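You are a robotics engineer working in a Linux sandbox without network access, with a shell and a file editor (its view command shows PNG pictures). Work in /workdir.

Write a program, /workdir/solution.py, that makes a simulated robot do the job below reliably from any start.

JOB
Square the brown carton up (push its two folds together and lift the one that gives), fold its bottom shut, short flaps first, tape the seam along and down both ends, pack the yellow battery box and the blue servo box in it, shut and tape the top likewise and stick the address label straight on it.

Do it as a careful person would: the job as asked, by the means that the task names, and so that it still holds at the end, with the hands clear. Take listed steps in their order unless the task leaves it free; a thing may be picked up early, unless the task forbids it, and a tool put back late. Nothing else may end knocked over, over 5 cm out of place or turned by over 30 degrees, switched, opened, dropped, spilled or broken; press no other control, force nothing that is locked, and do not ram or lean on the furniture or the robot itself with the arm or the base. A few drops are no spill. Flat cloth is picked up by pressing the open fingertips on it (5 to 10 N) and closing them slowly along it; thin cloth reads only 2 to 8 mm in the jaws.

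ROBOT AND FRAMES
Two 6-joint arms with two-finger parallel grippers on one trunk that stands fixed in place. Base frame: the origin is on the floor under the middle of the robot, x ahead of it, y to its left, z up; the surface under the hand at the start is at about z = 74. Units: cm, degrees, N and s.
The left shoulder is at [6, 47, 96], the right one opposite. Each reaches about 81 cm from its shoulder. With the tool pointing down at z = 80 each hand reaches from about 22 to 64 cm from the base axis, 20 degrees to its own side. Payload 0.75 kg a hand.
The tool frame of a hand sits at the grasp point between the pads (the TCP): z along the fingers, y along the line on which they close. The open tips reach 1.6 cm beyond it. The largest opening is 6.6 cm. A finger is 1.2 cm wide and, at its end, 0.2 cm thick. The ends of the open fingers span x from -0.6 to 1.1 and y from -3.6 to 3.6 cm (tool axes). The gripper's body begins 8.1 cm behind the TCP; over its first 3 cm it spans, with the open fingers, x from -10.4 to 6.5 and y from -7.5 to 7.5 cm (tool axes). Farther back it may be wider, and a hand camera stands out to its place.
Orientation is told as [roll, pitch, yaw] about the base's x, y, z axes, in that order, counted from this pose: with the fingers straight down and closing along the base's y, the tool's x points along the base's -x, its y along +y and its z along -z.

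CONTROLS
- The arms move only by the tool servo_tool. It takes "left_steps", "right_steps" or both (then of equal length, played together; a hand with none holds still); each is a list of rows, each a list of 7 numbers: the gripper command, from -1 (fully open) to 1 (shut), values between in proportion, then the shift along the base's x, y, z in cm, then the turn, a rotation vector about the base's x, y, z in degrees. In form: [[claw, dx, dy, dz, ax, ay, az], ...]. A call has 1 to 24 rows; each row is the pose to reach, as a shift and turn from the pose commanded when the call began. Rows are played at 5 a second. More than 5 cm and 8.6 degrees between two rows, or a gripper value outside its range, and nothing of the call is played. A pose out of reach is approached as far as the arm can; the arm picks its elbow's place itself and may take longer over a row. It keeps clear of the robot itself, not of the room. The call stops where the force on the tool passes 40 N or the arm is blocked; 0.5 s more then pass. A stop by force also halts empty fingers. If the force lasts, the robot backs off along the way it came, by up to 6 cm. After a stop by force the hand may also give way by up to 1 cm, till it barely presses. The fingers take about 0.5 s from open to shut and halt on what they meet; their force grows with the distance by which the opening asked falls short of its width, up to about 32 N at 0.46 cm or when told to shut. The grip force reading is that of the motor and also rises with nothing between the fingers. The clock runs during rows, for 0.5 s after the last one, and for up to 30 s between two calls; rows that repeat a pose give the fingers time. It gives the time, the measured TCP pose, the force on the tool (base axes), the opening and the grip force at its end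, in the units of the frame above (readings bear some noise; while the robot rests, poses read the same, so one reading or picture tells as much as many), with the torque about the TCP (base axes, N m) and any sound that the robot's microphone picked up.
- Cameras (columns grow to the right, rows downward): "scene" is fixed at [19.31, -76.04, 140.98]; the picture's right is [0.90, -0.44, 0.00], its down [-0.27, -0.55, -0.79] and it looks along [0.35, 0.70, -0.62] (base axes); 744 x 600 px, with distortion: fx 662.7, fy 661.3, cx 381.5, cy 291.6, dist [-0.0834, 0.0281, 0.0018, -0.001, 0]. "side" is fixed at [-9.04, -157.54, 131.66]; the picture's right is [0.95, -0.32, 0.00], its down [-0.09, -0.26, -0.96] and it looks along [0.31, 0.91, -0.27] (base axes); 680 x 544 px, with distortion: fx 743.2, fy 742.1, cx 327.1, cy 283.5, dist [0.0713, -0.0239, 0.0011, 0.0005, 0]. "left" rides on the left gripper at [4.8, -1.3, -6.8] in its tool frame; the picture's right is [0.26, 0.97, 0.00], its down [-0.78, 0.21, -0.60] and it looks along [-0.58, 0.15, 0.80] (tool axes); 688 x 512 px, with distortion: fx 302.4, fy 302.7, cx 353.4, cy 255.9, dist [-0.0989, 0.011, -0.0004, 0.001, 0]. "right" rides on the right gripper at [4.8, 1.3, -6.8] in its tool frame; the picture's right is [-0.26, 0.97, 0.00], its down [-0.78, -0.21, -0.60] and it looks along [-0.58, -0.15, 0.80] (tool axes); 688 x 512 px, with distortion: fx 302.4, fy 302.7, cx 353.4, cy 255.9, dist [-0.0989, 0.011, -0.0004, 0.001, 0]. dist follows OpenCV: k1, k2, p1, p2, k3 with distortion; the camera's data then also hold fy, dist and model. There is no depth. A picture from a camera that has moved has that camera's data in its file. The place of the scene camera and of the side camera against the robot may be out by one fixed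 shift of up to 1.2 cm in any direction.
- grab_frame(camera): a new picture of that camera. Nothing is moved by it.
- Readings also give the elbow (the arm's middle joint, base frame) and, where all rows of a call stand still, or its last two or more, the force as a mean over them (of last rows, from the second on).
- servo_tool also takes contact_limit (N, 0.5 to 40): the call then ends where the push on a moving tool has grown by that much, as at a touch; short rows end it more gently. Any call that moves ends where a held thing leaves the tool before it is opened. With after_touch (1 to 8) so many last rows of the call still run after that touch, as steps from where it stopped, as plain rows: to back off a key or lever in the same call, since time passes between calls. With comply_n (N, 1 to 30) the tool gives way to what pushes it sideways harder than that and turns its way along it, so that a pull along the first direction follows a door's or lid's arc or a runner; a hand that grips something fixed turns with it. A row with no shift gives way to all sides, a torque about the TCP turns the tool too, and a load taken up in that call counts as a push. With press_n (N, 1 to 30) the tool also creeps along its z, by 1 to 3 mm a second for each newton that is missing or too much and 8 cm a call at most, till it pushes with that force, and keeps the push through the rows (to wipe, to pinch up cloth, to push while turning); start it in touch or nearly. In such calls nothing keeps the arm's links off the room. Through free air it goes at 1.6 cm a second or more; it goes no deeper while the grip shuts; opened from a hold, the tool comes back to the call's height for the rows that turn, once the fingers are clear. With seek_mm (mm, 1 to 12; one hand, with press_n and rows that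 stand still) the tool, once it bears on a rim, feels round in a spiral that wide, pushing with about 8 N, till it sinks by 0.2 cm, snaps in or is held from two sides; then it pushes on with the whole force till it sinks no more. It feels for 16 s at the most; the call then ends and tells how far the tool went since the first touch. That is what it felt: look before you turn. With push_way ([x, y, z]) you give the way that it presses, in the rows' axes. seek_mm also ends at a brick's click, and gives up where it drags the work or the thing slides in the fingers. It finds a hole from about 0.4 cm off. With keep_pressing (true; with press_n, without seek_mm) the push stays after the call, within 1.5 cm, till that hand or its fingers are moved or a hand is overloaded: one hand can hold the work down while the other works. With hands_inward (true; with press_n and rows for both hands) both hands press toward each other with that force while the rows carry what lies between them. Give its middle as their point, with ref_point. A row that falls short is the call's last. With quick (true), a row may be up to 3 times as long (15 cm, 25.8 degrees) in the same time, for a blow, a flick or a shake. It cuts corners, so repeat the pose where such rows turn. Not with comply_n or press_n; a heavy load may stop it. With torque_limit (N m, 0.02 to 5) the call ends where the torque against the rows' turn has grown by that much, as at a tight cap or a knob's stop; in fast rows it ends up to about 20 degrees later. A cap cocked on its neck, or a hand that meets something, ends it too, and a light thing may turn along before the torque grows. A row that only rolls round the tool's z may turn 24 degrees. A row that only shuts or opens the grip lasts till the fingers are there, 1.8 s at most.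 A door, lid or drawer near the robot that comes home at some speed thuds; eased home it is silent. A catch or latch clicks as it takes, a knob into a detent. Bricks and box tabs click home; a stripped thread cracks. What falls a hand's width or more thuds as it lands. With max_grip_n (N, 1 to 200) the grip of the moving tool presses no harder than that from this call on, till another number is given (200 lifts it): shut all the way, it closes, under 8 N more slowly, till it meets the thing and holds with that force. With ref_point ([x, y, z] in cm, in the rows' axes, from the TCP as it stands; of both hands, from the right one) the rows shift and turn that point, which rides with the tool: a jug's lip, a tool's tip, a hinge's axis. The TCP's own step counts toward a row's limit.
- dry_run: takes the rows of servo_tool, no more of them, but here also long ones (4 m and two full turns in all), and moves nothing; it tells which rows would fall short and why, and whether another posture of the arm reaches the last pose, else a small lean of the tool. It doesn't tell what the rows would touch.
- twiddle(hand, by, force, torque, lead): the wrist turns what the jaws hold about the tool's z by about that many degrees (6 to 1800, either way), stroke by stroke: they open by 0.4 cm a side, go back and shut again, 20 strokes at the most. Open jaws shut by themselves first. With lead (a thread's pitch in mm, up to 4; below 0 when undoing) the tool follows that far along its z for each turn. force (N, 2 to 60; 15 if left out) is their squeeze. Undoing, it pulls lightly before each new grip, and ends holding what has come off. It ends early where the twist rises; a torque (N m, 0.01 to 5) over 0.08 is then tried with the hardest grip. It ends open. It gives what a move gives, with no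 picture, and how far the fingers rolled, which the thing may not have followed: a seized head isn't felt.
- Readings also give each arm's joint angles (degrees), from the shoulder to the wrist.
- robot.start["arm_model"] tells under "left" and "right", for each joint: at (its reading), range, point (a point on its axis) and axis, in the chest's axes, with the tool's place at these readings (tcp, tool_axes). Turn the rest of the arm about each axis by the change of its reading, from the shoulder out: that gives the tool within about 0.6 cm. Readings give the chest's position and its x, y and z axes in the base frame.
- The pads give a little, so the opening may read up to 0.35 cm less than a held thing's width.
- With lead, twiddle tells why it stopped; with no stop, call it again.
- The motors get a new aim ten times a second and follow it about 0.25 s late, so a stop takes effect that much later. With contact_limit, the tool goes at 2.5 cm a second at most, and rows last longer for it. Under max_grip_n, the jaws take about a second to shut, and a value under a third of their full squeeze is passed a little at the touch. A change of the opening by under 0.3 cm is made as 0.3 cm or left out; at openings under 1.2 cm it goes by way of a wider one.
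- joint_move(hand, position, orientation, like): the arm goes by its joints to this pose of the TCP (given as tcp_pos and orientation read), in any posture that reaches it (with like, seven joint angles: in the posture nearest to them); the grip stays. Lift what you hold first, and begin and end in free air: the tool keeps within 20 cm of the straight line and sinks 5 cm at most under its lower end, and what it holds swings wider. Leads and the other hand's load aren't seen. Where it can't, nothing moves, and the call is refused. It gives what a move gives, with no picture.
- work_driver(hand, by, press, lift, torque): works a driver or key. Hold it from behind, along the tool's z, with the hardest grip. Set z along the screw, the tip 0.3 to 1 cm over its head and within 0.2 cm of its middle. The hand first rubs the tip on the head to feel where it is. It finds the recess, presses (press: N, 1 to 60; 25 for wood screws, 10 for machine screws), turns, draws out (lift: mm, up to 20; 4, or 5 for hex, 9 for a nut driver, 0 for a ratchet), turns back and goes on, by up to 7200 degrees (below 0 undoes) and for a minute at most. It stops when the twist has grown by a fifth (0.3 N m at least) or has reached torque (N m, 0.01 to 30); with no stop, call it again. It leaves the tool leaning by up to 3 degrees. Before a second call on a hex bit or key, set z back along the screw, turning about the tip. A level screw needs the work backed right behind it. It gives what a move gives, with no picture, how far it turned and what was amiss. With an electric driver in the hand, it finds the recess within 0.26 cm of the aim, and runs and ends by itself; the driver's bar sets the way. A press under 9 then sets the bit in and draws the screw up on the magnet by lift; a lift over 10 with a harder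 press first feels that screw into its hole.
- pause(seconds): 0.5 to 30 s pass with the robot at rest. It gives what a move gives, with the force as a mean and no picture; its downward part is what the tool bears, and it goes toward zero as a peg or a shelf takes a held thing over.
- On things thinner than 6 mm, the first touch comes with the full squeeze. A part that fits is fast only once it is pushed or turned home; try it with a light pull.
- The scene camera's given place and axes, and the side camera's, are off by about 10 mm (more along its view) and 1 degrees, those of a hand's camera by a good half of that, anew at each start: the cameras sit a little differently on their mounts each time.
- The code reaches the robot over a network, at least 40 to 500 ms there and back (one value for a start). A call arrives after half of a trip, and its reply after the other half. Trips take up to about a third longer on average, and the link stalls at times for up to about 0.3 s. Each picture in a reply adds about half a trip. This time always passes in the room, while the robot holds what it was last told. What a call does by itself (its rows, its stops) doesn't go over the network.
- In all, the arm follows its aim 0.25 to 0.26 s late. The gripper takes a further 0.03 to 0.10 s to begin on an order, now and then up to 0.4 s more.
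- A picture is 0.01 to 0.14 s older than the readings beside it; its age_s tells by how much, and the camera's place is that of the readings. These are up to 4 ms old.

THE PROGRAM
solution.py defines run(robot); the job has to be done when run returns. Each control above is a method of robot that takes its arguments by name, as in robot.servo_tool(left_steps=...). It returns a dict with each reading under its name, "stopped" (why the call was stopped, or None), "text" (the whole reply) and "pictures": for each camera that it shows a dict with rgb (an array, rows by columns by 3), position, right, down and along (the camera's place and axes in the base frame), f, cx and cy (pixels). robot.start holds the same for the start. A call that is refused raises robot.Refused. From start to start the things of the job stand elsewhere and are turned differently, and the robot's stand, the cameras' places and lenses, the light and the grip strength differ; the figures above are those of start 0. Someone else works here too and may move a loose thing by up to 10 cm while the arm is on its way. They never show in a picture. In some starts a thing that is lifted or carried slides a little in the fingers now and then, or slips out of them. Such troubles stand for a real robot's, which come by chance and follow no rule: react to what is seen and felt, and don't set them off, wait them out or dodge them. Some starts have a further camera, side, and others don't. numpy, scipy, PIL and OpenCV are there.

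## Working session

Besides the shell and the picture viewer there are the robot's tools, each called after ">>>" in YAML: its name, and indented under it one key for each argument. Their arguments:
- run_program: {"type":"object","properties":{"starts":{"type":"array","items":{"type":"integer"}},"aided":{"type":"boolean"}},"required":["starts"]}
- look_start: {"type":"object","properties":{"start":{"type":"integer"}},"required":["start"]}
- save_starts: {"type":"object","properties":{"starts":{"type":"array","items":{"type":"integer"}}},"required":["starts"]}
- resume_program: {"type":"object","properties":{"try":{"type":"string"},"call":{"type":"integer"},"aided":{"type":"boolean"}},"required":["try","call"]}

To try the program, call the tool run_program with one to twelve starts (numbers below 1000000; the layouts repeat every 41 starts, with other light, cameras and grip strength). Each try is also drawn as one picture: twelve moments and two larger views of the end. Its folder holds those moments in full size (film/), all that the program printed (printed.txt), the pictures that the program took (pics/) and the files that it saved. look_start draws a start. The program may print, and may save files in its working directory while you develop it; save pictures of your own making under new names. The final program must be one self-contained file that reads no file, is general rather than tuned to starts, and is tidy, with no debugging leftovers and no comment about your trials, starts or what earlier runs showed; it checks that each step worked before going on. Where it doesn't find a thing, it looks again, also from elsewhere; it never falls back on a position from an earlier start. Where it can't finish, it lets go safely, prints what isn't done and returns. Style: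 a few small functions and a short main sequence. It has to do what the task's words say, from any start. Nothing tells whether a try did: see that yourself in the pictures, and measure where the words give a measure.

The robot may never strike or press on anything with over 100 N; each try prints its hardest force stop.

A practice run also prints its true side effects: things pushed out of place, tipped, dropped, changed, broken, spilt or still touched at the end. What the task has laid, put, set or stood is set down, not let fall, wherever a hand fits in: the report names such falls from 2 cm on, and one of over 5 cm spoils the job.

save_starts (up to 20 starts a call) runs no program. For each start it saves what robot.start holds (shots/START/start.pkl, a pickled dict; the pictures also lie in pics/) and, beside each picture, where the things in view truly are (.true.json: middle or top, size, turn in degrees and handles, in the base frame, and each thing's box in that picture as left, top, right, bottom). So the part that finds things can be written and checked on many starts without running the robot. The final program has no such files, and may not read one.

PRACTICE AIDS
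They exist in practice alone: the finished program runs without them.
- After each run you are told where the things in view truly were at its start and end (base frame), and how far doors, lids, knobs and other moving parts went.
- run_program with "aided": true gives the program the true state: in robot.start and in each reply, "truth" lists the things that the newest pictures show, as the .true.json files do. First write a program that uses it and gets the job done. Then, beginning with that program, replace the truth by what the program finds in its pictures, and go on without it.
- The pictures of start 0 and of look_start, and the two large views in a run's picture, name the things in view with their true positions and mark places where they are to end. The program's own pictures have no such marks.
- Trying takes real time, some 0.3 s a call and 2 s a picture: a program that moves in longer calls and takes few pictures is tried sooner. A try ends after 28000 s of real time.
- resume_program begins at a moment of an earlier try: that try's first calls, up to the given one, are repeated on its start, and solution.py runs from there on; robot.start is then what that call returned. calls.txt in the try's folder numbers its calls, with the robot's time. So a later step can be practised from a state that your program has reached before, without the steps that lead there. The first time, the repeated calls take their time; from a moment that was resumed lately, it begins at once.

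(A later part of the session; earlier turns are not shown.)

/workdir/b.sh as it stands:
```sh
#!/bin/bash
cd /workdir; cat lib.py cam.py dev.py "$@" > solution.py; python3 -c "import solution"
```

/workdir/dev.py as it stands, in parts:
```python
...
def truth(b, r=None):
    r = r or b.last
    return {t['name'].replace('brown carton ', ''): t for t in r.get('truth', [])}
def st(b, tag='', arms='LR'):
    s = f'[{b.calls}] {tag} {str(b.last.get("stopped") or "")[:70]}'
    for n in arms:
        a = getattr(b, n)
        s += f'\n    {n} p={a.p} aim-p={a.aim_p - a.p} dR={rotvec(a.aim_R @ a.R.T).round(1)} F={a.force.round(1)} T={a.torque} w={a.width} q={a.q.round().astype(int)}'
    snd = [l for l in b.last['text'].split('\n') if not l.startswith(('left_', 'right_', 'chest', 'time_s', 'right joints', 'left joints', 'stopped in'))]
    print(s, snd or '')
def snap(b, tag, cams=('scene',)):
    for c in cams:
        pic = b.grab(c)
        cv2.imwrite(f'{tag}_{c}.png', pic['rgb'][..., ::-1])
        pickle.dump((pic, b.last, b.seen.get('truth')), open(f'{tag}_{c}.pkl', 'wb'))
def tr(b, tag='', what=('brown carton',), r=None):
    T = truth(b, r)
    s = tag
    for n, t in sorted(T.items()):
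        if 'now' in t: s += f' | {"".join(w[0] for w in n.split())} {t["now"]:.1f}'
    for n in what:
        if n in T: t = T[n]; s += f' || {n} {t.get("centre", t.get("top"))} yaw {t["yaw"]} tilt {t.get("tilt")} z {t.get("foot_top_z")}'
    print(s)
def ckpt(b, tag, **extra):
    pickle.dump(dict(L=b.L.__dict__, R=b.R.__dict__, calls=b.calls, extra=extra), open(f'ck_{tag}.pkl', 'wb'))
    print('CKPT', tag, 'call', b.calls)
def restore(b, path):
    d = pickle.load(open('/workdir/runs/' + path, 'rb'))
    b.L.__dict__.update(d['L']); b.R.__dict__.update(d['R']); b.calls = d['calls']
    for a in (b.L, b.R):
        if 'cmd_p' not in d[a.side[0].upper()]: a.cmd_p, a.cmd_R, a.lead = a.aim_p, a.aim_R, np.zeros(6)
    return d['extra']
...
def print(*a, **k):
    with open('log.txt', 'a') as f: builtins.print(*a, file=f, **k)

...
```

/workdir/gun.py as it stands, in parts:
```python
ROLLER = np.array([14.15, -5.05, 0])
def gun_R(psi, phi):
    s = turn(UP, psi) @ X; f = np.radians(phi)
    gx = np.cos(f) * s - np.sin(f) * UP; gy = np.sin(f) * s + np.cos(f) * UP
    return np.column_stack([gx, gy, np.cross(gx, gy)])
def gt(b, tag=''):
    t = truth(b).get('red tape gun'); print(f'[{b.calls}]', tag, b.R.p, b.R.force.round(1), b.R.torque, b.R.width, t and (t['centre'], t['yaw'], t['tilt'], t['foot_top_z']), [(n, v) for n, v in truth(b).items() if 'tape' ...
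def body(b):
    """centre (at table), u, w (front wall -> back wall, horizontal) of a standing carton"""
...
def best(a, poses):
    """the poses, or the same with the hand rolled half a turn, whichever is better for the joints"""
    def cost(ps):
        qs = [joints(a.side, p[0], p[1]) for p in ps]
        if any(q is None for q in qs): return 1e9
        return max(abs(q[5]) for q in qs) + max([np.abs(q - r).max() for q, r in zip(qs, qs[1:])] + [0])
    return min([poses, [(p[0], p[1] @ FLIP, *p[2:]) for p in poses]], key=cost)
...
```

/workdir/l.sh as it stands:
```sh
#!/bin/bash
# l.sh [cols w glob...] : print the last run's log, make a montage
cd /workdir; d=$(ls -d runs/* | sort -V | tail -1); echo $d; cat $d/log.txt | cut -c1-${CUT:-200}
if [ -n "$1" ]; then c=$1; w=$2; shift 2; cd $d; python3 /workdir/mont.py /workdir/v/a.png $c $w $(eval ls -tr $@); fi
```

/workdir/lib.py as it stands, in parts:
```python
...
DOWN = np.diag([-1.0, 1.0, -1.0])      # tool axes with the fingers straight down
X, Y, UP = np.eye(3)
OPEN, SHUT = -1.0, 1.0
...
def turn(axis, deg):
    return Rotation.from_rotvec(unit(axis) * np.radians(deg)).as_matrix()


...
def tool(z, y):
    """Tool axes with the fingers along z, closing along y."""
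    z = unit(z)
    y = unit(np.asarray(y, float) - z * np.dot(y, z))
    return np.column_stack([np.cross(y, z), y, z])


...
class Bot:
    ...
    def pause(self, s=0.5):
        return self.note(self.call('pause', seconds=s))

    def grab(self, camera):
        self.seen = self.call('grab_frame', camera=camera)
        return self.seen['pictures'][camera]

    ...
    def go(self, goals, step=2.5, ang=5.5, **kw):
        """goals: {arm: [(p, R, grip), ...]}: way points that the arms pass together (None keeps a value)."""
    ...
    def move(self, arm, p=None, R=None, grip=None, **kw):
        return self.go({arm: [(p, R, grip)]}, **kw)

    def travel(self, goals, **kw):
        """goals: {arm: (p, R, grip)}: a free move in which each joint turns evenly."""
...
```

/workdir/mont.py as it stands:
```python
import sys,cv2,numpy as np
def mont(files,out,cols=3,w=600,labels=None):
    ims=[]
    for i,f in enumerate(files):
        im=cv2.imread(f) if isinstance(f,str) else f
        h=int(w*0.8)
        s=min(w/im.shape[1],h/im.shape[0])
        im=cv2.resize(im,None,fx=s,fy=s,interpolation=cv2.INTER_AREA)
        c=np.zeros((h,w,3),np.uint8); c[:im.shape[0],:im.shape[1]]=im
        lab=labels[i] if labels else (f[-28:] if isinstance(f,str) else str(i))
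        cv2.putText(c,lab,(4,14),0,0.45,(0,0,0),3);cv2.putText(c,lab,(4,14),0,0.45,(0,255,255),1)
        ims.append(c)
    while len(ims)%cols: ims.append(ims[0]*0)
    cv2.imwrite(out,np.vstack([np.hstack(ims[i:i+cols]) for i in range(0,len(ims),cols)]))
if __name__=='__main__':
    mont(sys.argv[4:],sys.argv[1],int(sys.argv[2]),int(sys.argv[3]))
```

>>> resume_program:
  try: "054_start13"
  call: 214
  aided: true

```text
start 13: the program ran to its end; ended at 535 s after 31 calls; force stops 2, the hardest at 40 N; side effects: parcel front bottom is still touched; parcel gun is still touched; picture: runs/055_start13/film.png
truly, at the start (base frame, cm): brown carton middle [37.1, 2.3, 74.2], turned -90.0 degrees; yellow battery box middle [39.3, 23.6, 75.7], turned -106.0 degrees; brown carton inside top [33.2, 2.3, 81.3], turned -90.0 degrees; blue servo box middle [30.3, 22.1, 75.4], turned 24.0 degrees; address label middle [51.9, 19.0, 81.5], turned -102.0 degrees; brown carton back bottom flap middle [29.0, -11.7, 75.1], turned to 0.0 degrees (shut 90.0, open 0.0); brown carton back wall middle [37.1, -11.7, 75.1], turned to 178.0 degrees (shut 90.0, open 0.0); brown carton right bottom flap middle [29.4, -14.7, 74.4], turned to -0.0 degrees (shut 90.0, open 0.0); brown carton front bottom flap middle [29.0, 2.3, 74.2], turned to 0.0 degrees (shut 90.0, open 0.0); brown carton left bottom flap middle [29.4, 5.3, 74.8], turned to 0.0 degrees (shut 90.0, open 0.0); brown carton right wall middle [37.2, -14.8, 74.4], turned to 2.0 degrees (shut 90.0, open 0.0); brown carton left wall middle [37.1, 5.3, 74.8], turned to 2.0 degrees (shut 90.0, open 0.0); brown carton back top flap middle [45.3, -11.7, 75.1], turned to 0.0 degrees (shut 90.0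, open 0.0); brown carton right top flap middle [44.9, -14.7, 74.4], turned to -0.0 degrees (shut 90.0, open 0.0); brown carton front top flap middle [45.3, 2.3, 74.2], turned to 0.0 degrees (shut 90.0, open 0.0); brown carton left top flap middle [44.9, 5.3, 74.8], turned to 0.0 degrees (shut 90.0, open 0.0)
truly, at the end (base frame, cm): brown carton middle [27.6, -6.6, 85.6], turned -161.0 degrees; yellow battery box middle [39.3, 23.6, 75.7], turned -106.0 degrees; brown carton inside top [29.9, -13.4, 89.6], turned -161.0 degrees; blue servo box middle [30.3, 22.1, 75.4], turned 24.0 degrees; address label middle [51.9, 19.0, 81.5], turned -102.0 degrees; brown carton front bottom flap middle [28.8, -10.0, 90.4], turned to 87.5 degrees (shut 90.0, open 0.0); brown carton left bottom flap middle [35.9, -11.2, 89.6], turned to 94.1 degrees (shut 90.0, open 0.0); brown carton back bottom flap middle [30.7, -17.7, 92.4], turned to 53.2 degrees (shut 90.0, open 0.0); red tape gun middle [43.7, -8.9, 103.4], turned 41.0 degrees; brown carton left wall middle [39.3, -10.2, 85.6], turned to 87.2 degrees (shut 90.0, open 0.0); brown carton right bottom flap middle [23.4, -15.8, 89.4], turned to 96.7 degrees (shut 90.0, open 0.0); brown carton back wall middle [31.6, -20.4, 85.6], turned to 92.8 degrees (shut 90.0, open 0.0); brown carton right wall middle [20.0, -16.8, 85.6], turned to 87.2 degrees (shut 90.0, open 0.0); brown carton left top flap middle [38.7, -10.4, 77.9], turned to 8.9 degrees (shut 90.0, open 0.0); brown carton front top flap middle [27.6, -6.5, 77.5], turned to -0.6 degrees (shut 90.0, open 0.0); brown carton back top flap middle [31.7, -20.4, 77.5], turned to -1.0 degrees (shut 90.0, open 0.0)
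truly, parts that move: brown carton back bottom flap turns from 90 (shut) to 0 (open) degrees: 0 at the start, -22.5 to 90.6 on the way, 53.2 at the end; brown carton back wall turns from 90 (shut) to 0 (open) degrees: 178 at the start, 92 to 178 on the way, 92.8 at the end; brown carton right bottom flap turns from 90 (shut) to 0 (open) degrees: -0 at the start, -0 to 98.2 on the way, 96.7 at the end; brown carton front bottom flap turns from 90 (shut) to 0 (open) degrees: 0 at the start, -1.3 to 90.5 on the way, 87.5 at the end; brown carton left bottom flap turns from 90 (shut) to 0 (open) degrees: 0 at the start, 0 to 94.2 on the way, 94.1 at the end; brown carton right wall turns from 90 (shut) to 0 (open) degrees: 2 at the start, 2 to 88 on the way, 87.2 at the end; brown carton left wall turns from 90 (shut) to 0 (open) degrees: 2 at the start, 2 to 88 on the way, 87.2 at the end; brown carton back top flap turns from 90 (shut) to 0 (open) degrees: 0 at the start, -4.9 to 3.1 on the way, -1 at the end
```

```bash
cd /workdir; CUT=260 ./l.sh 4 460 '[abcd]_*.png'
```

```text
runs/055_start13
[219] above [ 39.94 -43.94  95.07] [-5.9 -0.3 -1.5] [ 0.05 -0.17 -0.02] 6.6 ([43.0, -47.7, 76.9], -1.0, 0, [74.0, 79.8])  
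[221] down [ 37.82 -49.59  76.45] [1.9 0.4 3.6] [0.   0.25 0.05] 4.99 ([43.0, -47.7, 76.9], -1.0, 0, [74.0, 79.8])  
[223] shut [ 37.75 -49.59  76.39] [-0.   0.1  5.8] [0.06 0.06 0.06] 2.18 ([42.9, -47.8, 76.9], 0.0, 0, [74.0, 79.8])  
[226] lifted [ 38.61 -49.72 108.28] [-2.6 -0.3 -8.5] [-0.03  0.1   0.  ] 2.16 ([43.4, -48.3, 105.0], -3.0, 39, [92.9, 117.0])  
STOP 229 stopped in row 3 (right hand): the force on the tool passed its limit at 40 N (the readings are from after the stop); the commanded pose is now the me []
[233] hang [ 53.19  -6.55 104.6 ] [-7.4 -3.3 -6.4] [ 0.15  0.07 -0.11] 2.16 ([54.8, -6.4, 98.3], 88.0, 92, [82.8, 113.7])  
[233]  
    L p=[ 33.33 -10.61  92.59] aim-p=[-0.07  0.65 -1.32] dR=[ 1.5 -0.2 -0.2] F=[-0.8  1.   2.7] T=[ 0.02 -0.09  0.11] w=0.0 q=[55 36 85 90 31 72]
    R p=[ 53.19  -6.55 104.6 ] aim-p=[-0.01  0.04 -0.01] dR=[ 0.2  0.1 -0.1] F=[-7.4 -3.3 -6.4] T=[ 0.15  0.07 -0.11] w=2.16 q=[ 26  49  33  54  84 102] ['stops so far: 1, the hardest at 40 N']
[51.78 -7.53 86.  ]
CKPT a call 233
STOP 234 stopped in row 4 (right hand): the force on the tool passed its limit at 40 N (the readings are from after the stop); the commanded pose is now the me []
[234] in 12.5 [52.94 -6.71 99.2 ] [-13.7  -6.2  -6.5] [ 0.18 -0.12 -0.17] 2.16 ([54.4, -6.7, 92.9], 179.0, 91, [77.3, 108.5])  
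[235] in 11.5 [ 49.73  -7.56 103.85] [15.   6.9 -1.8] [-0.14  0.01  0.17] 2.16 ([51.8, -6.9, 97.8], 46.0, 94, [81.7, 113.9])  
[236] in 10.8 [ 49.03  -7.72 103.92] [14.7  6.7 -3.5] [-0.08 -0.07  0.18] 2.16 ([51.2, -7.0, 97.9], 44.0, 94, [81.7, 114.0])  
[237] in 10.1 [ 48.34  -7.88 103.93] [14.9  5.6 -2.3] [-0.08 -0.03  0.2 ] 2.16 ([50.5, -7.2, 97.9], 44.0, 94, [81.8, 114.1])  
[239] up [ 48.32  -7.65 108.81] [-0.6 -0.6 -9.2] [ 0.1   0.06 -0.15] 2.16 ([50.5, -7.0, 102.7], 47.0, 94, [86.6, 118.9])  
[241] along [ 41.5   -9.46 109.34] [12.2  5.5 -2.1] [-0.06 -0.02  0.2 ] 2.16 ([43.7, -8.8, 103.4], 41.0, 94, [87.2, 119.5])  
 | bbf 53.2 | btf -1.0 | bw 92.8 | fbf 87.6 | ftf -0.6 | lbf 94.1 | ltf 8.9 | lw 87.2 | rbf 96.7 | rw 87.2 || brown carton [27.6, -6.6, 85.6] yaw -161.0 tilt 90 z [81.1, 90.2]
dict_keys(['brown carton', 'yellow battery box', 'inside', 'blue servo box', 'address label', 'front bottom flap', 'left bottom flap', 'back bottom flap', 'red tape gun', 'left wall', 'right bottom flap', 'back wall', 'right wall', 'left top flap', 'front top 
CKPT b call 245
```

View /workdir/v/a.png

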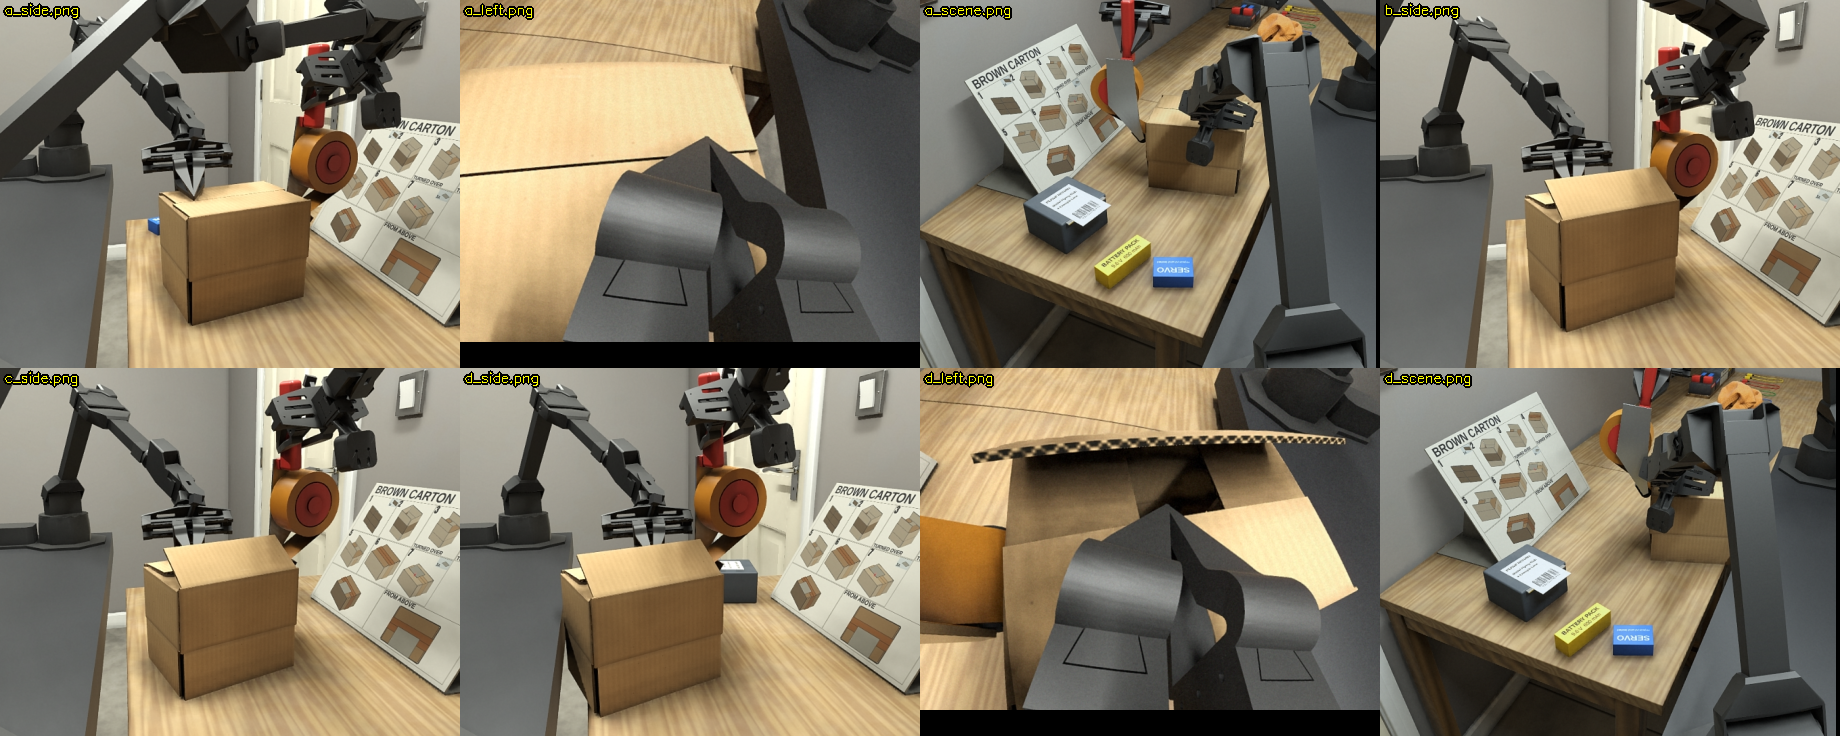

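```bash
cd /workdir
cat >> gun.py <<'E'
def bear(b, a, force, way=-UP, most=5):
    """the tool goes on along the way until it pushes with that force"""
    gone = 0
    while gone < most:
        miss = force + a.force @ way
        if miss < 0.5 and gone: break
        d = float(np.clip(miss / 10, 0.3, 1.0)); gone += d
        if b.move(a, a.aim_p + d * way, step=0.5): break
    return a.p
E
cat > e.py <<'E'
def run(robot):
    b = Bot(robot); L, R = b.L, b.R
    restore(b, '051_start13/ck_t.pkl'); b.grab('scene'); b.pause()
    c, u, w = body(b); u = -u; w = np.cross(UP, u); print(c, u)      # u far, w left
    def on(s, th, rad, out=0.0, up=0):
        t = np.radians(th); d = -s * w * np.sin(t) + UP * np.cos(t); n = s * w * np.cos(t) + UP * np.sin(t)
        return c + s * 7.17 * w + 4.55 * UP + rad * d + (0.3 + out) * n + up * UP - 4.5 * u
    T = turn(u, 8); p = on(-1, -10, 5.5) + 4.5 * u; R0 = T @ R.aim_R
    b.move(R, R=R0); b.move(R, p); b.move(R, grip=SHUT); b.pause()
    T = turn(UP, -20); c1 = np.array([37, -11, c[2]]); b.move(R, c1 + T @ (p - c) + 0.3 * UP, T @ R0, step=1, ang=3)
    bear(b, R, 10); tr(b, f'R holds {R.force} {R.width}')
    c, u, w = body(b); u = -u; w = np.cross(UP, u)
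    e = np.radians(28); d = turn(UP, 10) @ -w; Rl = tool(d * np.cos(e) - UP * np.sin(e), -np.cross(UP, d))
    Rr = tool(w * np.sin(0.7) - UP * np.cos(0.7), u)
    r = lambda tip: (tip - 1.6 * Rr[:, 2], Rr, OPEN)
    l = lambda tip: (tip - Rl @ [-0.6, 0, 1.6], Rl, SHUT)
    b.travel({L: l(on(1, 0, 4.5, 6, 1))}); st(b, 'L', 'L')
    b.go({L: [l(on(1, 0, 4.5, 2))]}, free=True)
    b.go({L: [l(on(1, t, 3.7)) for t in range(0, 81, 10)]}, step=0.7); tr(b, f'L 80 {L.force}')
    print(bear(b, L, 16), L.aim_p); tr(b, f'L press {L.force} {L.p}')
    b.move(R, grip=-0.3); b.move(R, R.aim_p + 6 * UP); b.move(R, R.aim_p - 6 * w, free=True)
    c, u, w = body(b); u = -u; w = np.cross(UP, u)
    PR = best(R, [r(on(-1, -10, 5, 4, 3)), r(on(-1, -10, 5, 2))] + [r(on(-1, t, 4.7)) for t in range(-10, 81, 15)])
    b.travel({R: PR[0]})
    b.go({R: PR[1:]}, step=0.7); tr(b, f'R folded {R.force}'); print(bear(b, R, 16), R.aim_p); tr(b, f'R down {R.force} {R.p}')
    snap(b, 'b', ['left'])
    ckpt(b, 'a')
    z = L.p[2]; p = L.aim_p.copy(); p[2] = z + 0.8
    b.move(L, p, step=0.7); tr(b, f'L up {L.p}')
    c, u, w = body(b); u = -u; w = np.cross(UP, u)
    p = l(on(-1, 90, 5.2))[0]; p[2] = z + 0.8
    b.move(L, p, step=0.7); tr(b, f'L slid {L.force} {L.p}')
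    print(bear(b, L, 22), L.aim_p); tr(b, f'L press {L.force} {L.p}', [])
    b.move(R, R.aim_p + 8 * UP - 4 * w, free=True); tr(b, 'R off'); snap(b, 'c', ['side', 'left'])
    ckpt(b, 'b')
    b.move(R, R.aim_p + 4 * UP - 8 * Y); b.travel({R: (np.array([40, -44, 95.]), DOWN, OPEN)}); b.grab('right'); b.pause(); gt(b, 'above')
    t = truth(b)['red tape gun']; g0 = np.array(t['centre']); G0 = turn(UP, t['yaw'])
    grip = np.array([-4.8, -1.7, -0.5]); GR = DOWN
    b.move(R, g0 + G0 @ grip + 8 * UP, G0 @ GR, -0.5, free=True)
    b.move(R, g0 + G0 @ grip, step=1); gt(b, 'down')
    b.move(R, grip=SHUT); b.pause(1); gt(b, 'shut')
    b.move(R, R.aim_p + 32 * UP, step=1.5); b.grab('side'); b.pause(); gt(b, 'lifted')
    GR = turn(Y, -32) @ DOWN; grip = np.array([-4.9, -1.7, 0]) + 0.5 * GR[:, 2]
    c, u, w = body(b); u = -u; w = np.cross(UP, u); psi = np.degrees(np.arctan2(u[1], u[0])); top = c + 4.9 * UP
    def at(al, up, phi=78, side=0):
        G = gun_R(psi, phi); return top + al * u + up * UP + side * w + G @ (grip - ROLLER), G @ GR
    b.go({R: [at(14, 5, side=-15), at(14, 5)]}, step=1.5, ang=4, free=True); b.grab('side'); b.pause(); gt(b, 'hang'); print(top + 14 * u + 5 * UP, at(14, 5)[0] - gun_R(psi, 78) @ grip)
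    snap(b, 'd', ['side', 'left', 'scene']); b.pause(); st(b)
    ckpt(b, 'c')
E
./b.sh gun.py e.py
```

```text
(no output)
```

>>> resume_program:
  try: "051_start13"
  call: 185
  aided: true

```text
start 13: the program ran to its end; ended at 523 s after 56 calls; force stops 0; side effects: parcel back bottom is still touched; parcel gun is still touched; parcel front bottom is still touched; picture: runs/056_start13/film.png
truly, at the start (base frame, cm): brown carton middle [37.1, 2.3, 74.2], turned -90.0 degrees; yellow battery box middle [39.3, 23.6, 75.7], turned -106.0 degrees; brown carton inside top [33.2, 2.3, 81.3], turned -90.0 degrees; blue servo box middle [30.3, 22.1, 75.4], turned 24.0 degrees; address label middle [51.9, 19.0, 81.5], turned -102.0 degrees; brown carton back bottom flap middle [29.0, -11.7, 75.1], turned to 0.0 degrees (shut 90.0, open 0.0); brown carton back wall middle [37.1, -11.7, 75.1], turned to 178.0 degrees (shut 90.0, open 0.0); brown carton right bottom flap middle [29.4, -14.7, 74.4], turned to -0.0 degrees (shut 90.0, open 0.0); brown carton front bottom flap middle [29.0, 2.3, 74.2], turned to 0.0 degrees (shut 90.0, open 0.0); brown carton left bottom flap middle [29.4, 5.3, 74.8], turned to 0.0 degrees (shut 90.0, open 0.0); brown carton right wall middle [37.2, -14.8, 74.4], turned to 2.0 degrees (shut 90.0, open 0.0); brown carton left wall middle [37.1, 5.3, 74.8], turned to 2.0 degrees (shut 90.0, open 0.0); brown carton back top flap middle [45.3, -11.7, 75.1], turned to 0.0 degrees (shut 90.0, open 0.0); brown carton right top flap middle [44.9, -14.7, 74.4], turned to -0.0 degrees (shut 90.0, open 0.0); brown carton front top flap middle [45.3, 2.3, 74.2], turned to 0.0 degrees (shut 90.0, open 0.0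); brown carton left top flap middle [44.9, 5.3, 74.8], turned to 0.0 degrees (shut 90.0, open 0.0)
truly, at the end (base frame, cm): brown carton middle [40.2, -5.3, 85.6], turned 161.0 degrees; yellow battery box middle [39.3, 23.6, 75.7], turned -106.0 degrees; brown carton inside top [37.9, -12.1, 89.6], turned 161.0 degrees; blue servo box middle [30.3, 22.1, 75.4], turned 24.0 degrees; address label middle [51.9, 19.0, 81.5], turned -102.0 degrees; brown carton right bottom flap middle [31.2, -10.0, 89.2], turned to 99.8 degrees (shut 90.0, open 0.0); brown carton back bottom flap middle [36.1, -15.3, 90.2], turned to 90.6 degrees (shut 90.0, open 0.0); brown carton right wall middle [27.9, -8.7, 85.6], turned to 87.2 degrees (shut 90.0, open 0.0); brown carton front bottom flap middle [39.1, -8.7, 90.4], turned to 87.1 degrees (shut 90.0, open 0.0); red tape gun middle [53.4, -16.7, 107.5], turned -16.0 degrees; brown carton back wall middle [35.0, -18.7, 85.6], turned to 92.8 degrees (shut 90.0, open 0.0); brown carton left bottom flap middle [43.9, -14.0, 89.6], turned to 94.1 degrees (shut 90.0, open 0.0); brown carton right top flap middle [28.0, -8.7, 77.9], turned to 1.1 degrees (shut 90.0, open 0.0); brown carton back top flap middle [34.9, -18.8, 77.5], turned to -2.1 degrees (shut 90.0, open 0.0); brown carton left wall middle [47.2, -15.3, 85.6], turned to 87.2 degrees (shut 90.0, open 0.0); brown carton front top flap middle [40.2, -5.3, 77.5], turned to 0.1 degrees (shut 90.0, open 0.0)
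truly, parts that move: brown carton back bottom flap turns from 90 (shut) to 0 (open) degrees: 0 at the start, -12 to 90.6 on the way, 90.6 at the end; brown carton back wall turns from 90 (shut) to 0 (open) degrees: 178 at the start, 92 to 178 on the way, 92.8 at the end; brown carton right bottom flap turns from 90 (shut) to 0 (open) degrees: -0 at the start, -0 to 99.8 on the way, 99.8 at the end; brown carton front bottom flap turns from 90 (shut) to 0 (open) degrees: 0 at the start, -1.3 to 90.5 on the way, 87.1 at the end; brown carton left bottom flap turns from 90 (shut) to 0 (open) degrees: 0 at the start, 0 to 94.2 on the way, 94.1 at the end; brown carton right wall turns from 90 (shut) to 0 (open) degrees: 2 at the start, 2 to 88 on the way, 87.2 at the end; brown carton left wall turns from 90 (shut) to 0 (open) degrees: 2 at the start, 2 to 88 on the way, 87.2 at the end; brown carton back top flap turns from 90 (shut) to 0 (open) degrees: 0 at the start, -4.6 to 0.7 on the way, -2.1 at the end
```

```bash
cd /workdir; CUT=260 ./l.sh 3 500 '[abcd]_*.png'
```

```text
runs/056_start13
[37.5 -9.3 85.6] [ 1.   -0.01 -0.  ]
R holds [ 5.3  1.1 13.3] 0.23 | bbf -5.0 | btf -2.1 | bw 92.1 | fbf -1.3 | ftf 1.4 | lbf 94.1 | ltf 8.2 | lw 87.9 | rbf 96.6 | rtf 1.1 | rw 87.9 || brown carton [39.9, -5.6, 85.7] yaw 159.0 tilt 90 z [81.1, 90.4]
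[195] L 
    L p=[37.96  3.07 96.57] aim-p=[-0.01 -0.02  0.46] dR=[-2.3 -0.  -0.8] F=[ 1.2 -1.1  3.3] T=[ 0.01  0.01 -0.14] w=0.0 q=[38 24 94 72 54 76] 
L 80 [-4.7  7.7  7.9] | bbf -3.3 | btf 0.7 | bw 92.8 | fbf 77.4 | ftf 1.4 | lbf 94.1 | ltf 8.2 | lw 87.2 | rbf 96.6 | rtf 1.1 | rw 87.2 || brown carton [40.0, -6.1, 85.6] yaw 159.0 tilt 90 z [81.1, 90.2]
[34.56 -6.56 92.71] [34.4  -6.19 90.34]
L press [-2.3  1.5 15.6] [34.56 -6.56 92.71] | bbf -4.5 | btf -0.5 | bw 92.8 | fbf 90.5 | ftf 2.5 | lbf 94.1 | ltf 8.2 | lw 87.2 | rbf 96.5 | rtf 1.1 | rw 87.2 || brown carton [40.1, -5.9, 85.6] yaw 159.0 tilt 90 z [81.1, 90.2]
R folded [-0.8 -5.8 10.2] | bbf 87.6 | btf -3.7 | bw 92.8 | fbf 90.5 | ftf 2.6 | lbf 94.1 | ltf 8.2 | lw 87.2 | rbf 96.5 | rtf 1.1 | rw 87.2 || brown carton [40.3, -5.1, 85.6] yaw 161.0 tilt 90 z [81.1, 90.2]
[ 32.07 -14.27  92.42] [ 31.7  -14.25  91.61]
R down [-1.6 -8.7 17.7] [ 32.07 -14.27  92.42] | bbf 90.5 | btf -4.0 | bw 92.8 | fbf 90.5 | ftf 2.6 | lbf 94.1 | ltf 8.2 | lw 87.2 | rbf 96.5 | rtf 1.1 | rw 87.2 || brown carton [40.3, -5.1, 85.6] yaw 161.0 tilt 90 z [81.1, 90.2]
CKPT a call 209
L up [34.48 -6.41 93.74] | bbf 90.5 | btf -4.3 | bw 92.8 | fbf 80.8 | ftf 2.5 | lbf 94.1 | ltf 8.1 | lw 87.2 | rbf 96.5 | rtf 1.1 | rw 87.2 || brown carton [40.3, -5.0, 85.6] yaw 161.0 tilt 90 z [81.1, 90.2]
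L slid [-5.9  9.5  3.5] [ 33.16 -11.09  93.64] | bbf 90.5 | btf -4.4 | bw 92.8 | fbf 78.5 | ftf 2.5 | lbf 94.1 | ltf 8.1 | lw 87.2 | rbf 96.5 | rtf 1.1 | rw 87.2 || brown carton [40.3, -5.0, 85.6] yaw 161.0 tilt 90 z [81.1, 90.2]
[ 33.2  -11.64  92.68] [ 32.97 -11.    88.35]
L press [ 1.3  1.4 23.2] [ 33.2  -11.64  92.68] | bbf 90.6 | btf -4.6 | bw 92.8 | fbf 86.8 | ftf 2.5 | lbf 94.1 | ltf 8.1 | lw 87.2 | rbf 99.2 | rtf 1.1 | rw 87.2
R off | bbf 90.6 | btf -2.1 | bw 92.8 | fbf 87.1 | ftf 0.1 | lbf 94.1 | ltf 8.1 | lw 87.2 | rbf 99.8 | rtf 1.1 | rw 87.2 || brown carton [40.2, -5.3, 85.6] yaw 161.0 tilt 90 z [81.1, 90.2]
CKPT b call 222
[226] above [ 39.92 -43.94  94.95] [-5.9 -0.3 -1.7] [ 0.06 -0.13 -0.02] 6.6 ([43.0, -47.7, 76.9], -1.0, 0, [74.0, 79.8])  
[228] down [ 38.06 -49.36  76.25] [2.1 0.5 3. ] [0.   0.23 0.04] 4.99 ([43.0, -47.7, 76.9], -1.0, 0, [74.0, 79.8])  
[230] shut [ 38.06 -49.33  76.19] [-0.7 -0.1  6.5] [ 0.21 -0.18  0.03] 2.16 ([43.0, -47.6, 76.9], -1.0, 0, [74.0, 79.8])  
[233] lifted [ 38.69 -49.41 108.09] [-2.9 -0.4 -8.7] [-0.05  0.09  0.03] 2.16 ([43.4, -48.0, 105.2], -4.0, 38, [93.2, 117.1])  
[237] hang [ 51.2  -15.67 113.04] [-8.1 -4.3 -7.2] [0.06 0.28 0.2 ] 2.16 ([53.3, -16.8, 107.5], -16.0, 90, [91.3, 123.6])  
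[ 50.8  -16.53  95.5 ] [ 52.69 -17.18 110.39]
[241]  
    L p=[ 33.23 -11.71  92.7 ] aim-p=[-0.26  0.71 -4.35] dR=[ 4.3  0.6 -1.1] F=[-1.5  1.4 24.3] T=[-0.17  0.    0.11] w=0.0 q=[53 41 77 85 41 73]
    R p=[ 51.25 -15.65 113.11] aim-p=[-0.91 -0.28  1.46] dR=[ 2.5 -2.2  0.2] F=[-6.7 -3.6 -6.2] T=[0.09 0.3  0.13] w=2.16 q=[ 24  11  79  44  51 110] 
CKPT c call 241
```

View /workdir/v/a.png

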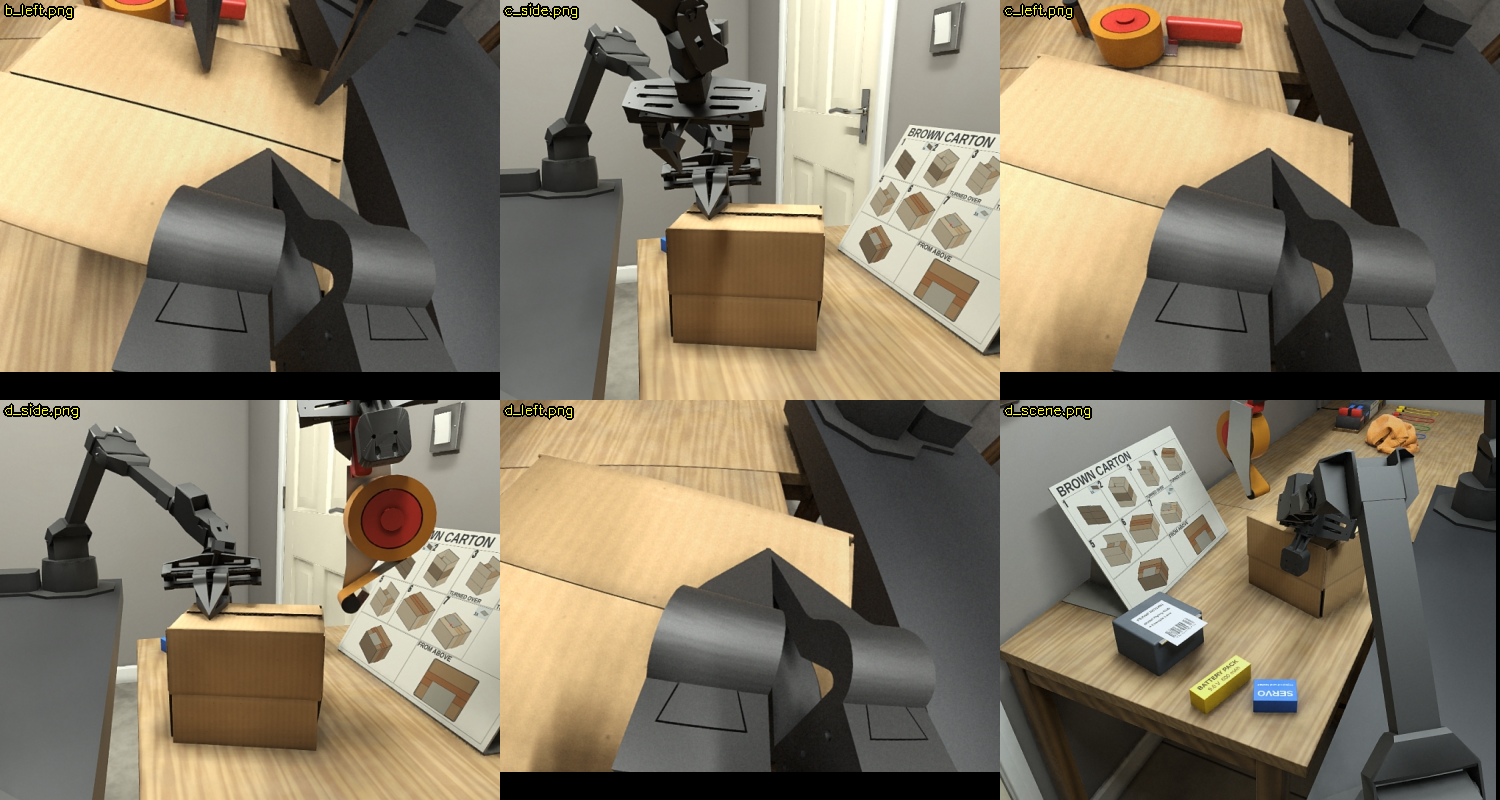

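```bash
cd /workdir
cat > crop.py <<'E'
import sys, cv2, numpy as np, glob, os
# crop.py cols scale x0 y0 x1 y1 glob : montage of crops from the last run
d = sorted(glob.glob('/workdir/runs/*'))[-1]
cols, sc, x0, y0, x1, y1 = int(sys.argv[1]), float(sys.argv[2]), *map(int, sys.argv[3:7])
fs = sorted(sum([glob.glob(d + '/' + g) for g in sys.argv[7:]], []), key=os.path.getmtime)
ims = []
for f in fs:
    im = cv2.resize(cv2.imread(f)[y0:y1, x0:x1], None, fx=sc, fy=sc, interpolation=cv2.INTER_CUBIC)
    cv2.putText(im, os.path.basename(f)[:-4], (2, 12), 0, 0.45, (0, 255, 255), 1); ims.append(im)
while len(ims) % cols: ims.append(ims[0] * 0)
cv2.imwrite('/workdir/v/b.png', np.vstack([np.hstack(ims[i:i + cols]) for i in range(0, len(ims), cols)]))
E
cat > tp.py <<'E'
GR = turn(Y, -32) @ DOWN; GRIP = np.array([-4.9, -1.7, 0]) + 0.5 * GR[:, 2]
def troller(b):
    t = truth(b)['red tape gun']; return np.array(t['centre']) + b.R.R @ GR.T @ ROLLER, t['foot_top_z'][0]
def extra(b):
    return [l for l in b.last['text'].split('\n') if not l.startswith(('left', 'right', 'chest', 'time_s', 'stopped in', 'stops so'))] or ''
E
cat > e.py <<'E'
def run(robot):
    b = Bot(robot); L, R = b.L, b.R
    restore(b, '056_start13/ck_c.pkl'); b.grab('side'); b.pause()
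    c, u, w = body(b); u = -u; w = np.cross(UP, u); psi = np.degrees(np.arctan2(u[1], u[0])); top = c + 4.9 * UP
    off = np.zeros(3)
    def at(al, up, phi=78, side=0):
        G = gun_R(psi, phi); return top + al * u + up * UP + side * w + G @ (GRIP - ROLLER) - off, G @ GR
    def rep(tag):
        p, z = troller(b); d = p - top; print(f'[{b.calls}] {tag} roller al {d @ u:.1f} side {d @ w:.1f} up {d[2]:.1f} ({z + 1.2 - top[2]:.1f}) F {R.force @ u:.1f} {R.force @ w:.1f} {R.force[2]:.1f} w {R.width} carton {body(b)[0]}', extra(b))
    b.go({R: [at(14, -2)]}, step=1.5, free=True); b.go({R: [at(14, -2.3)]}); rep('low')
    off = troller(b)[0] - (top + 14 * u - 2.3 * UP); print(off)
    b.go({R: [at(14, -4.5)]}); rep('start')
    for al in (12.5, 11.5, 10.8):
        b.go({R: [at(al, -4.5)]}, step=0.5); rep(f'in {al}')
    snap(b, 'a', ['side'])
    b.go({R: [at(10.8, -1)]}, step=0.5); rep('up'); snap(b, 'b', ['side'])
    b.go({R: [at(10.8, 0.3), at(10.2, 0.8), at(9, 0.7)]}, step=0.5); rep('corner'); snap(b, 'c', ['side'])
    b.go({R: [at(2, 0.5)]}, step=0.5); rep('along'); snap(b, 'd', ['side', 'left', 'scene']); b.pause(); tr(b); print(list(truth(b).keys()))
    ckpt(b, 'b', off=off, top=top, u=u)
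E
./b.sh gun.py tp.py e.py
```

```text
(no output)
```

>>> resume_program:
  try: "056_start13"
  call: 241
  aided: true

```text
start 13: the program ran to its end; ended at 547 s after 18 calls; force stops 0; side effects: parcel back bottom is still touched; parcel gun is still touched; parcel front bottom is still touched; picture: runs/057_start13/film.png
truly, at the start (base frame, cm): brown carton middle [37.1, 2.3, 74.2], turned -90.0 degrees; yellow battery box middle [39.3, 23.6, 75.7], turned -106.0 degrees; brown carton inside top [33.2, 2.3, 81.3], turned -90.0 degrees; blue servo box middle [30.3, 22.1, 75.4], turned 24.0 degrees; address label middle [51.9, 19.0, 81.5], turned -102.0 degrees; brown carton back bottom flap middle [29.0, -11.7, 75.1], turned to 0.0 degrees (shut 90.0, open 0.0); brown carton back wall middle [37.1, -11.7, 75.1], turned to 178.0 degrees (shut 90.0, open 0.0); brown carton right bottom flap middle [29.4, -14.7, 74.4], turned to -0.0 degrees (shut 90.0, open 0.0); brown carton front bottom flap middle [29.0, 2.3, 74.2], turned to 0.0 degrees (shut 90.0, open 0.0); brown carton left bottom flap middle [29.4, 5.3, 74.8], turned to 0.0 degrees (shut 90.0, open 0.0); brown carton right wall middle [37.2, -14.8, 74.4], turned to 2.0 degrees (shut 90.0, open 0.0); brown carton left wall middle [37.1, 5.3, 74.8], turned to 2.0 degrees (shut 90.0, open 0.0); brown carton back top flap middle [45.3, -11.7, 75.1], turned to 0.0 degrees (shut 90.0, open 0.0); brown carton right top flap middle [44.9, -14.7, 74.4], turned to -0.0 degrees (shut 90.0, open 0.0); brown carton front top flap middle [45.3, 2.3, 74.2], turned to 0.0 degrees (shut 90.0, open 0.0); brown carton left top flap middle [44.9, 5.3, 74.8], turned to 0.0 degrees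 (shut 90.0, open 0.0)
truly, at the end (base frame, cm): brown carton middle [40.2, -5.3, 85.6], turned 161.0 degrees; yellow battery box middle [39.3, 23.6, 75.7], turned -106.0 degrees; brown carton inside top [37.9, -12.1, 89.6], turned 161.0 degrees; blue servo box middle [30.3, 22.1, 75.4], turned 24.0 degrees; address label middle [51.9, 19.0, 81.5], turned -102.0 degrees; brown carton right bottom flap middle [31.2, -10.0, 89.2], turned to 99.8 degrees (shut 90.0, open 0.0); brown carton back bottom flap middle [36.1, -15.3, 90.2], turned to 90.6 degrees (shut 90.0, open 0.0); brown carton right wall middle [27.9, -8.7, 85.6], turned to 87.2 degrees (shut 90.0, open 0.0); brown carton front bottom flap middle [39.1, -8.7, 90.4], turned to 87.1 degrees (shut 90.0, open 0.0); red tape gun middle [41.7, -13.1, 108.4], turned 1.0 degrees; brown carton back wall middle [35.0, -18.7, 85.6], turned to 92.8 degrees (shut 90.0, open 0.0); brown carton left bottom flap middle [43.9, -14.0, 89.6], turned to 94.1 degrees (shut 90.0, open 0.0); brown carton right top flap middle [28.0, -8.7, 77.9], turned to 1.1 degrees (shut 90.0, open 0.0); brown carton back top flap middle [34.9, -18.8, 77.5], turned to -2.1 degrees (shut 90.0, open 0.0); brown carton left wall middle [47.2, -15.3, 85.6], turned to 87.2 degrees (shut 90.0, open 0.0); brown carton front top flap middle [40.2, -5.3, 77.5], turned to 0.1 degrees (shut 90.0, open 0.0)
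truly, parts that move: brown carton back bottom flap turns from 90 (shut) to 0 (open) degrees: 0 at the start, -12 to 90.6 on the way, 90.6 at the end; brown carton back wall turns from 90 (shut) to 0 (open) degrees: 178 at the start, 92 to 178 on the way, 92.8 at the end; brown carton right bottom flap turns from 90 (shut) to 0 (open) degrees: -0 at the start, -0 to 99.8 on the way, 99.8 at the end; brown carton front bottom flap turns from 90 (shut) to 0 (open) degrees: 0 at the start, -1.3 to 90.5 on the way, 87.1 at the end; brown carton left bottom flap turns from 90 (shut) to 0 (open) degrees: 0 at the start, 0 to 94.2 on the way, 94.1 at the end; brown carton right wall turns from 90 (shut) to 0 (open) degrees: 2 at the start, 2 to 88 on the way, 87.2 at the end; brown carton left wall turns from 90 (shut) to 0 (open) degrees: 2 at the start, 2 to 88 on the way, 87.2 at the end; brown carton back top flap turns from 90 (shut) to 0 (open) degrees: 0 at the start, -4.6 to 0.7 on the way, -2.1 at the end
```

```bash
cd /workdir; CUT=360 ./l.sh 3 560 '[abcd]_*.png'
```

```text
runs/057_start13
[245] low roller al 13.8 side 0.3 up -4.7 (-4.9) F 8.1 7.1 -3.6 w 2.16 carton [ 37.55 -12.    85.6 ] 
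[-0.13  0.36 -2.36]
[246] start roller al 14.1 side 0.0 up -3.8 (-4.0) F -0.3 1.5 -8.7 w 2.16 carton [ 37.55 -12.    85.6 ] 
[247] in 12.5 roller al 12.7 side 0.3 up -2.4 (-2.7) F 7.5 6.8 -2.8 w 2.16 carton [ 37.55 -12.    85.6 ] 
[248] in 11.5 roller al 12.3 side 0.3 up -2.2 (-2.6) F 9.4 6.5 -3.4 w 2.16 carton [ 37.55 -12.    85.6 ] 
[249] in 10.8 roller al 12.2 side 0.2 up -2.2 (-2.5) F 11.7 6.9 -3.3 w 2.16 carton [ 37.55 -12.    85.6 ] 
[251] up roller al 11.3 side 0.6 up 1.3 (1.0) F 0.7 -0.2 -8.4 w 2.16 carton [ 37.55 -12.    85.6 ] 
[253] corner roller al 9.7 side 0.6 up 2.9 (2.5) F 8.0 6.4 -0.1 w 2.16 carton [ 37.55 -12.    85.6 ] 
[255] along roller al 2.7 side 0.5 up 3.0 (2.6) F 6.8 7.1 -2.2 w 2.16 carton [ 37.55 -12.    85.6 ] 
 | bbf 90.6 | btf -2.1 | bw 92.8 | fbf 87.1 | ftf 0.1 | lbf 94.1 | lw 87.2 | rbf 99.8 | rtf 1.1 | rw 87.2 || brown carton [40.2, -5.3, 85.6] yaw 161.0 tilt 90 z [81.1, 90.2]
['brown carton', 'yellow battery box', 'inside', 'blue servo box', 'address label', 'right bottom flap', 'back bottom flap', 'right wall', 'front bottom flap', 'red tape gun', 'back wall', 'left bottom flap', 'right top flap', 'back top flap', 'left wall', 'front top flap']
CKPT b call 259
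```

View /workdir/v/a.png

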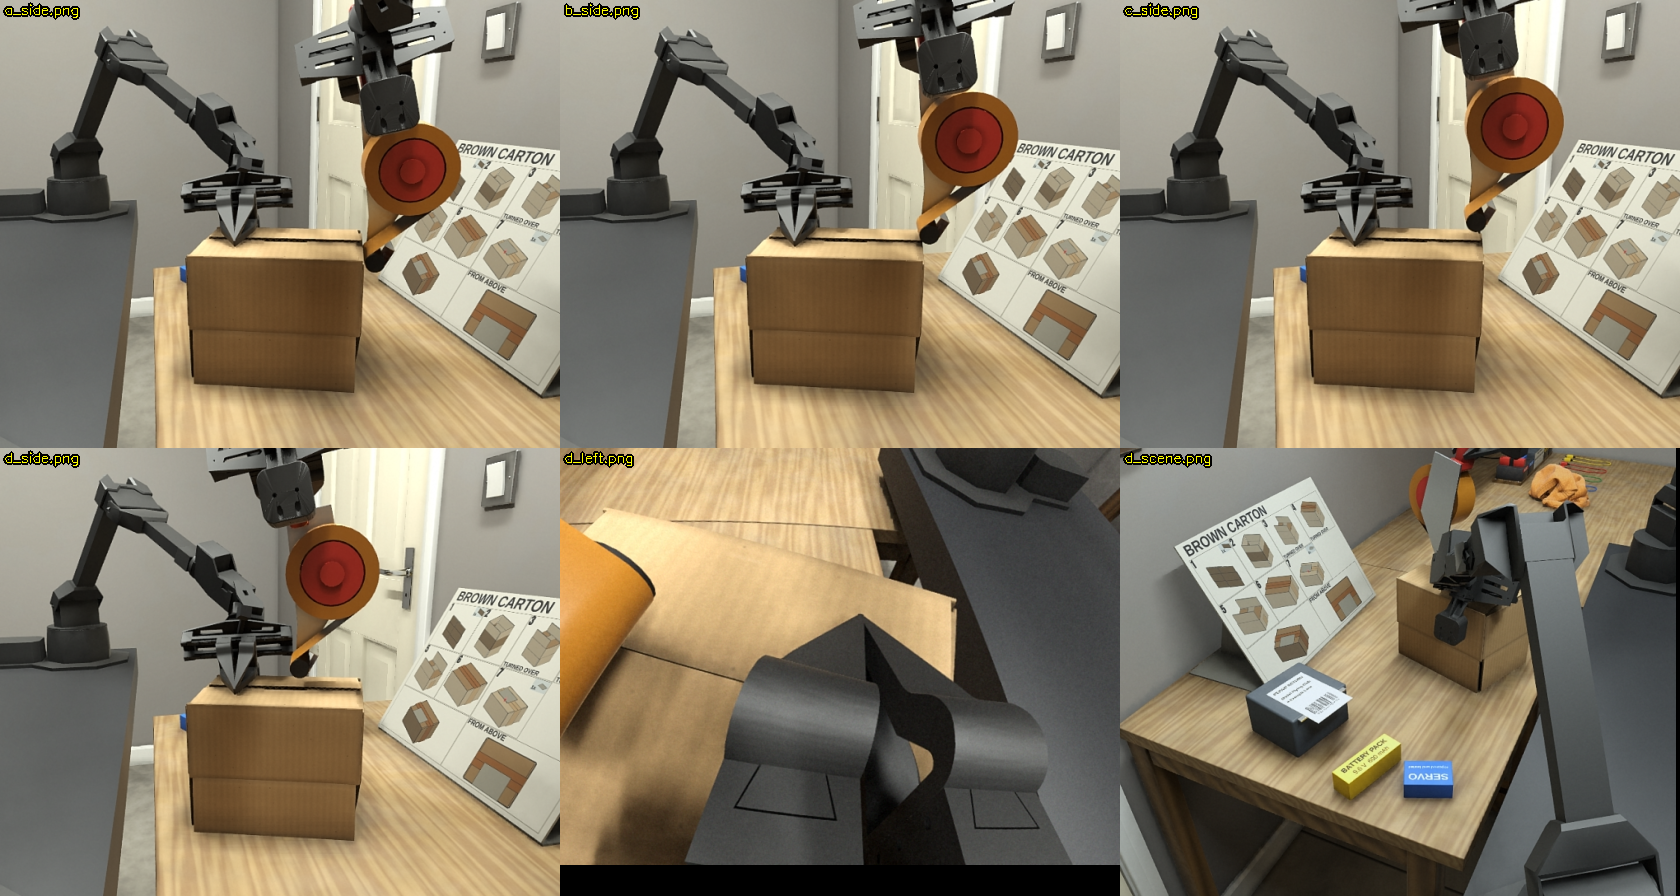

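```bash
cd /workdir; cat > e.py <<'E'
def run(robot):
    b = Bot(robot); L, R = b.L, b.R
    restore(b, '056_start13/ck_c.pkl'); b.grab('side'); b.pause()
    c, u, w = body(b); u = -u; w = np.cross(UP, u); psi = np.degrees(np.arctan2(u[1], u[0])); top = c + 4.9 * UP
    off = np.zeros(3)
    def at(al, up, phi=78, side=0):
        G = gun_R(psi, phi); return top + al * u + up * UP + side * w + G @ (GRIP - ROLLER) - off, G @ GR
    def rep(tag):
        p, z = troller(b); d = p - top; print(f'[{b.calls}] {tag} roller al {d @ u:.1f} side {d @ w:.1f} up {d[2]:.1f} ({z + 1.2 - top[2]:.1f}) F {R.force @ u:.1f} {R.force @ w:.1f} {R.force[2]:.1f} w {R.width} lag {R.aim_p - R.p} carton {body(b)[0]}', extra(b))
    go = lambda *p, **k: b.go({R: list(p)}, lead=False, **k)
    go(at(14, -4.5), step=1.5); rep('low')
    for al in (12, 11, 10, 9, 8):
        go(at(al, -4.5), step=0.5); rep(f'in {al}')
    snap(b, 'a', ['side'])
    for up in (-2, 0, 2, 3):
        go(at(8, up), step=0.5); rep(f'up {up}')
    snap(b, 'b', ['side'])
    go(at(8, 4), step=0.5); rep('corner'); snap(b, 'c', ['side'])
    for up in (2, 1, 0):
        go(at(6, up), step=0.5); rep(f'down {up}')
    go(at(0, 0), step=0.5); rep('along'); snap(b, 'd', ['side', 'left', 'scene']); b.pause(); tr(b); print(list(truth(b).keys()))
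    ckpt(b, 'b', off=off, top=top, u=u)
E
./b.sh gun.py tp.py e.py
```

```text
(no output)
```

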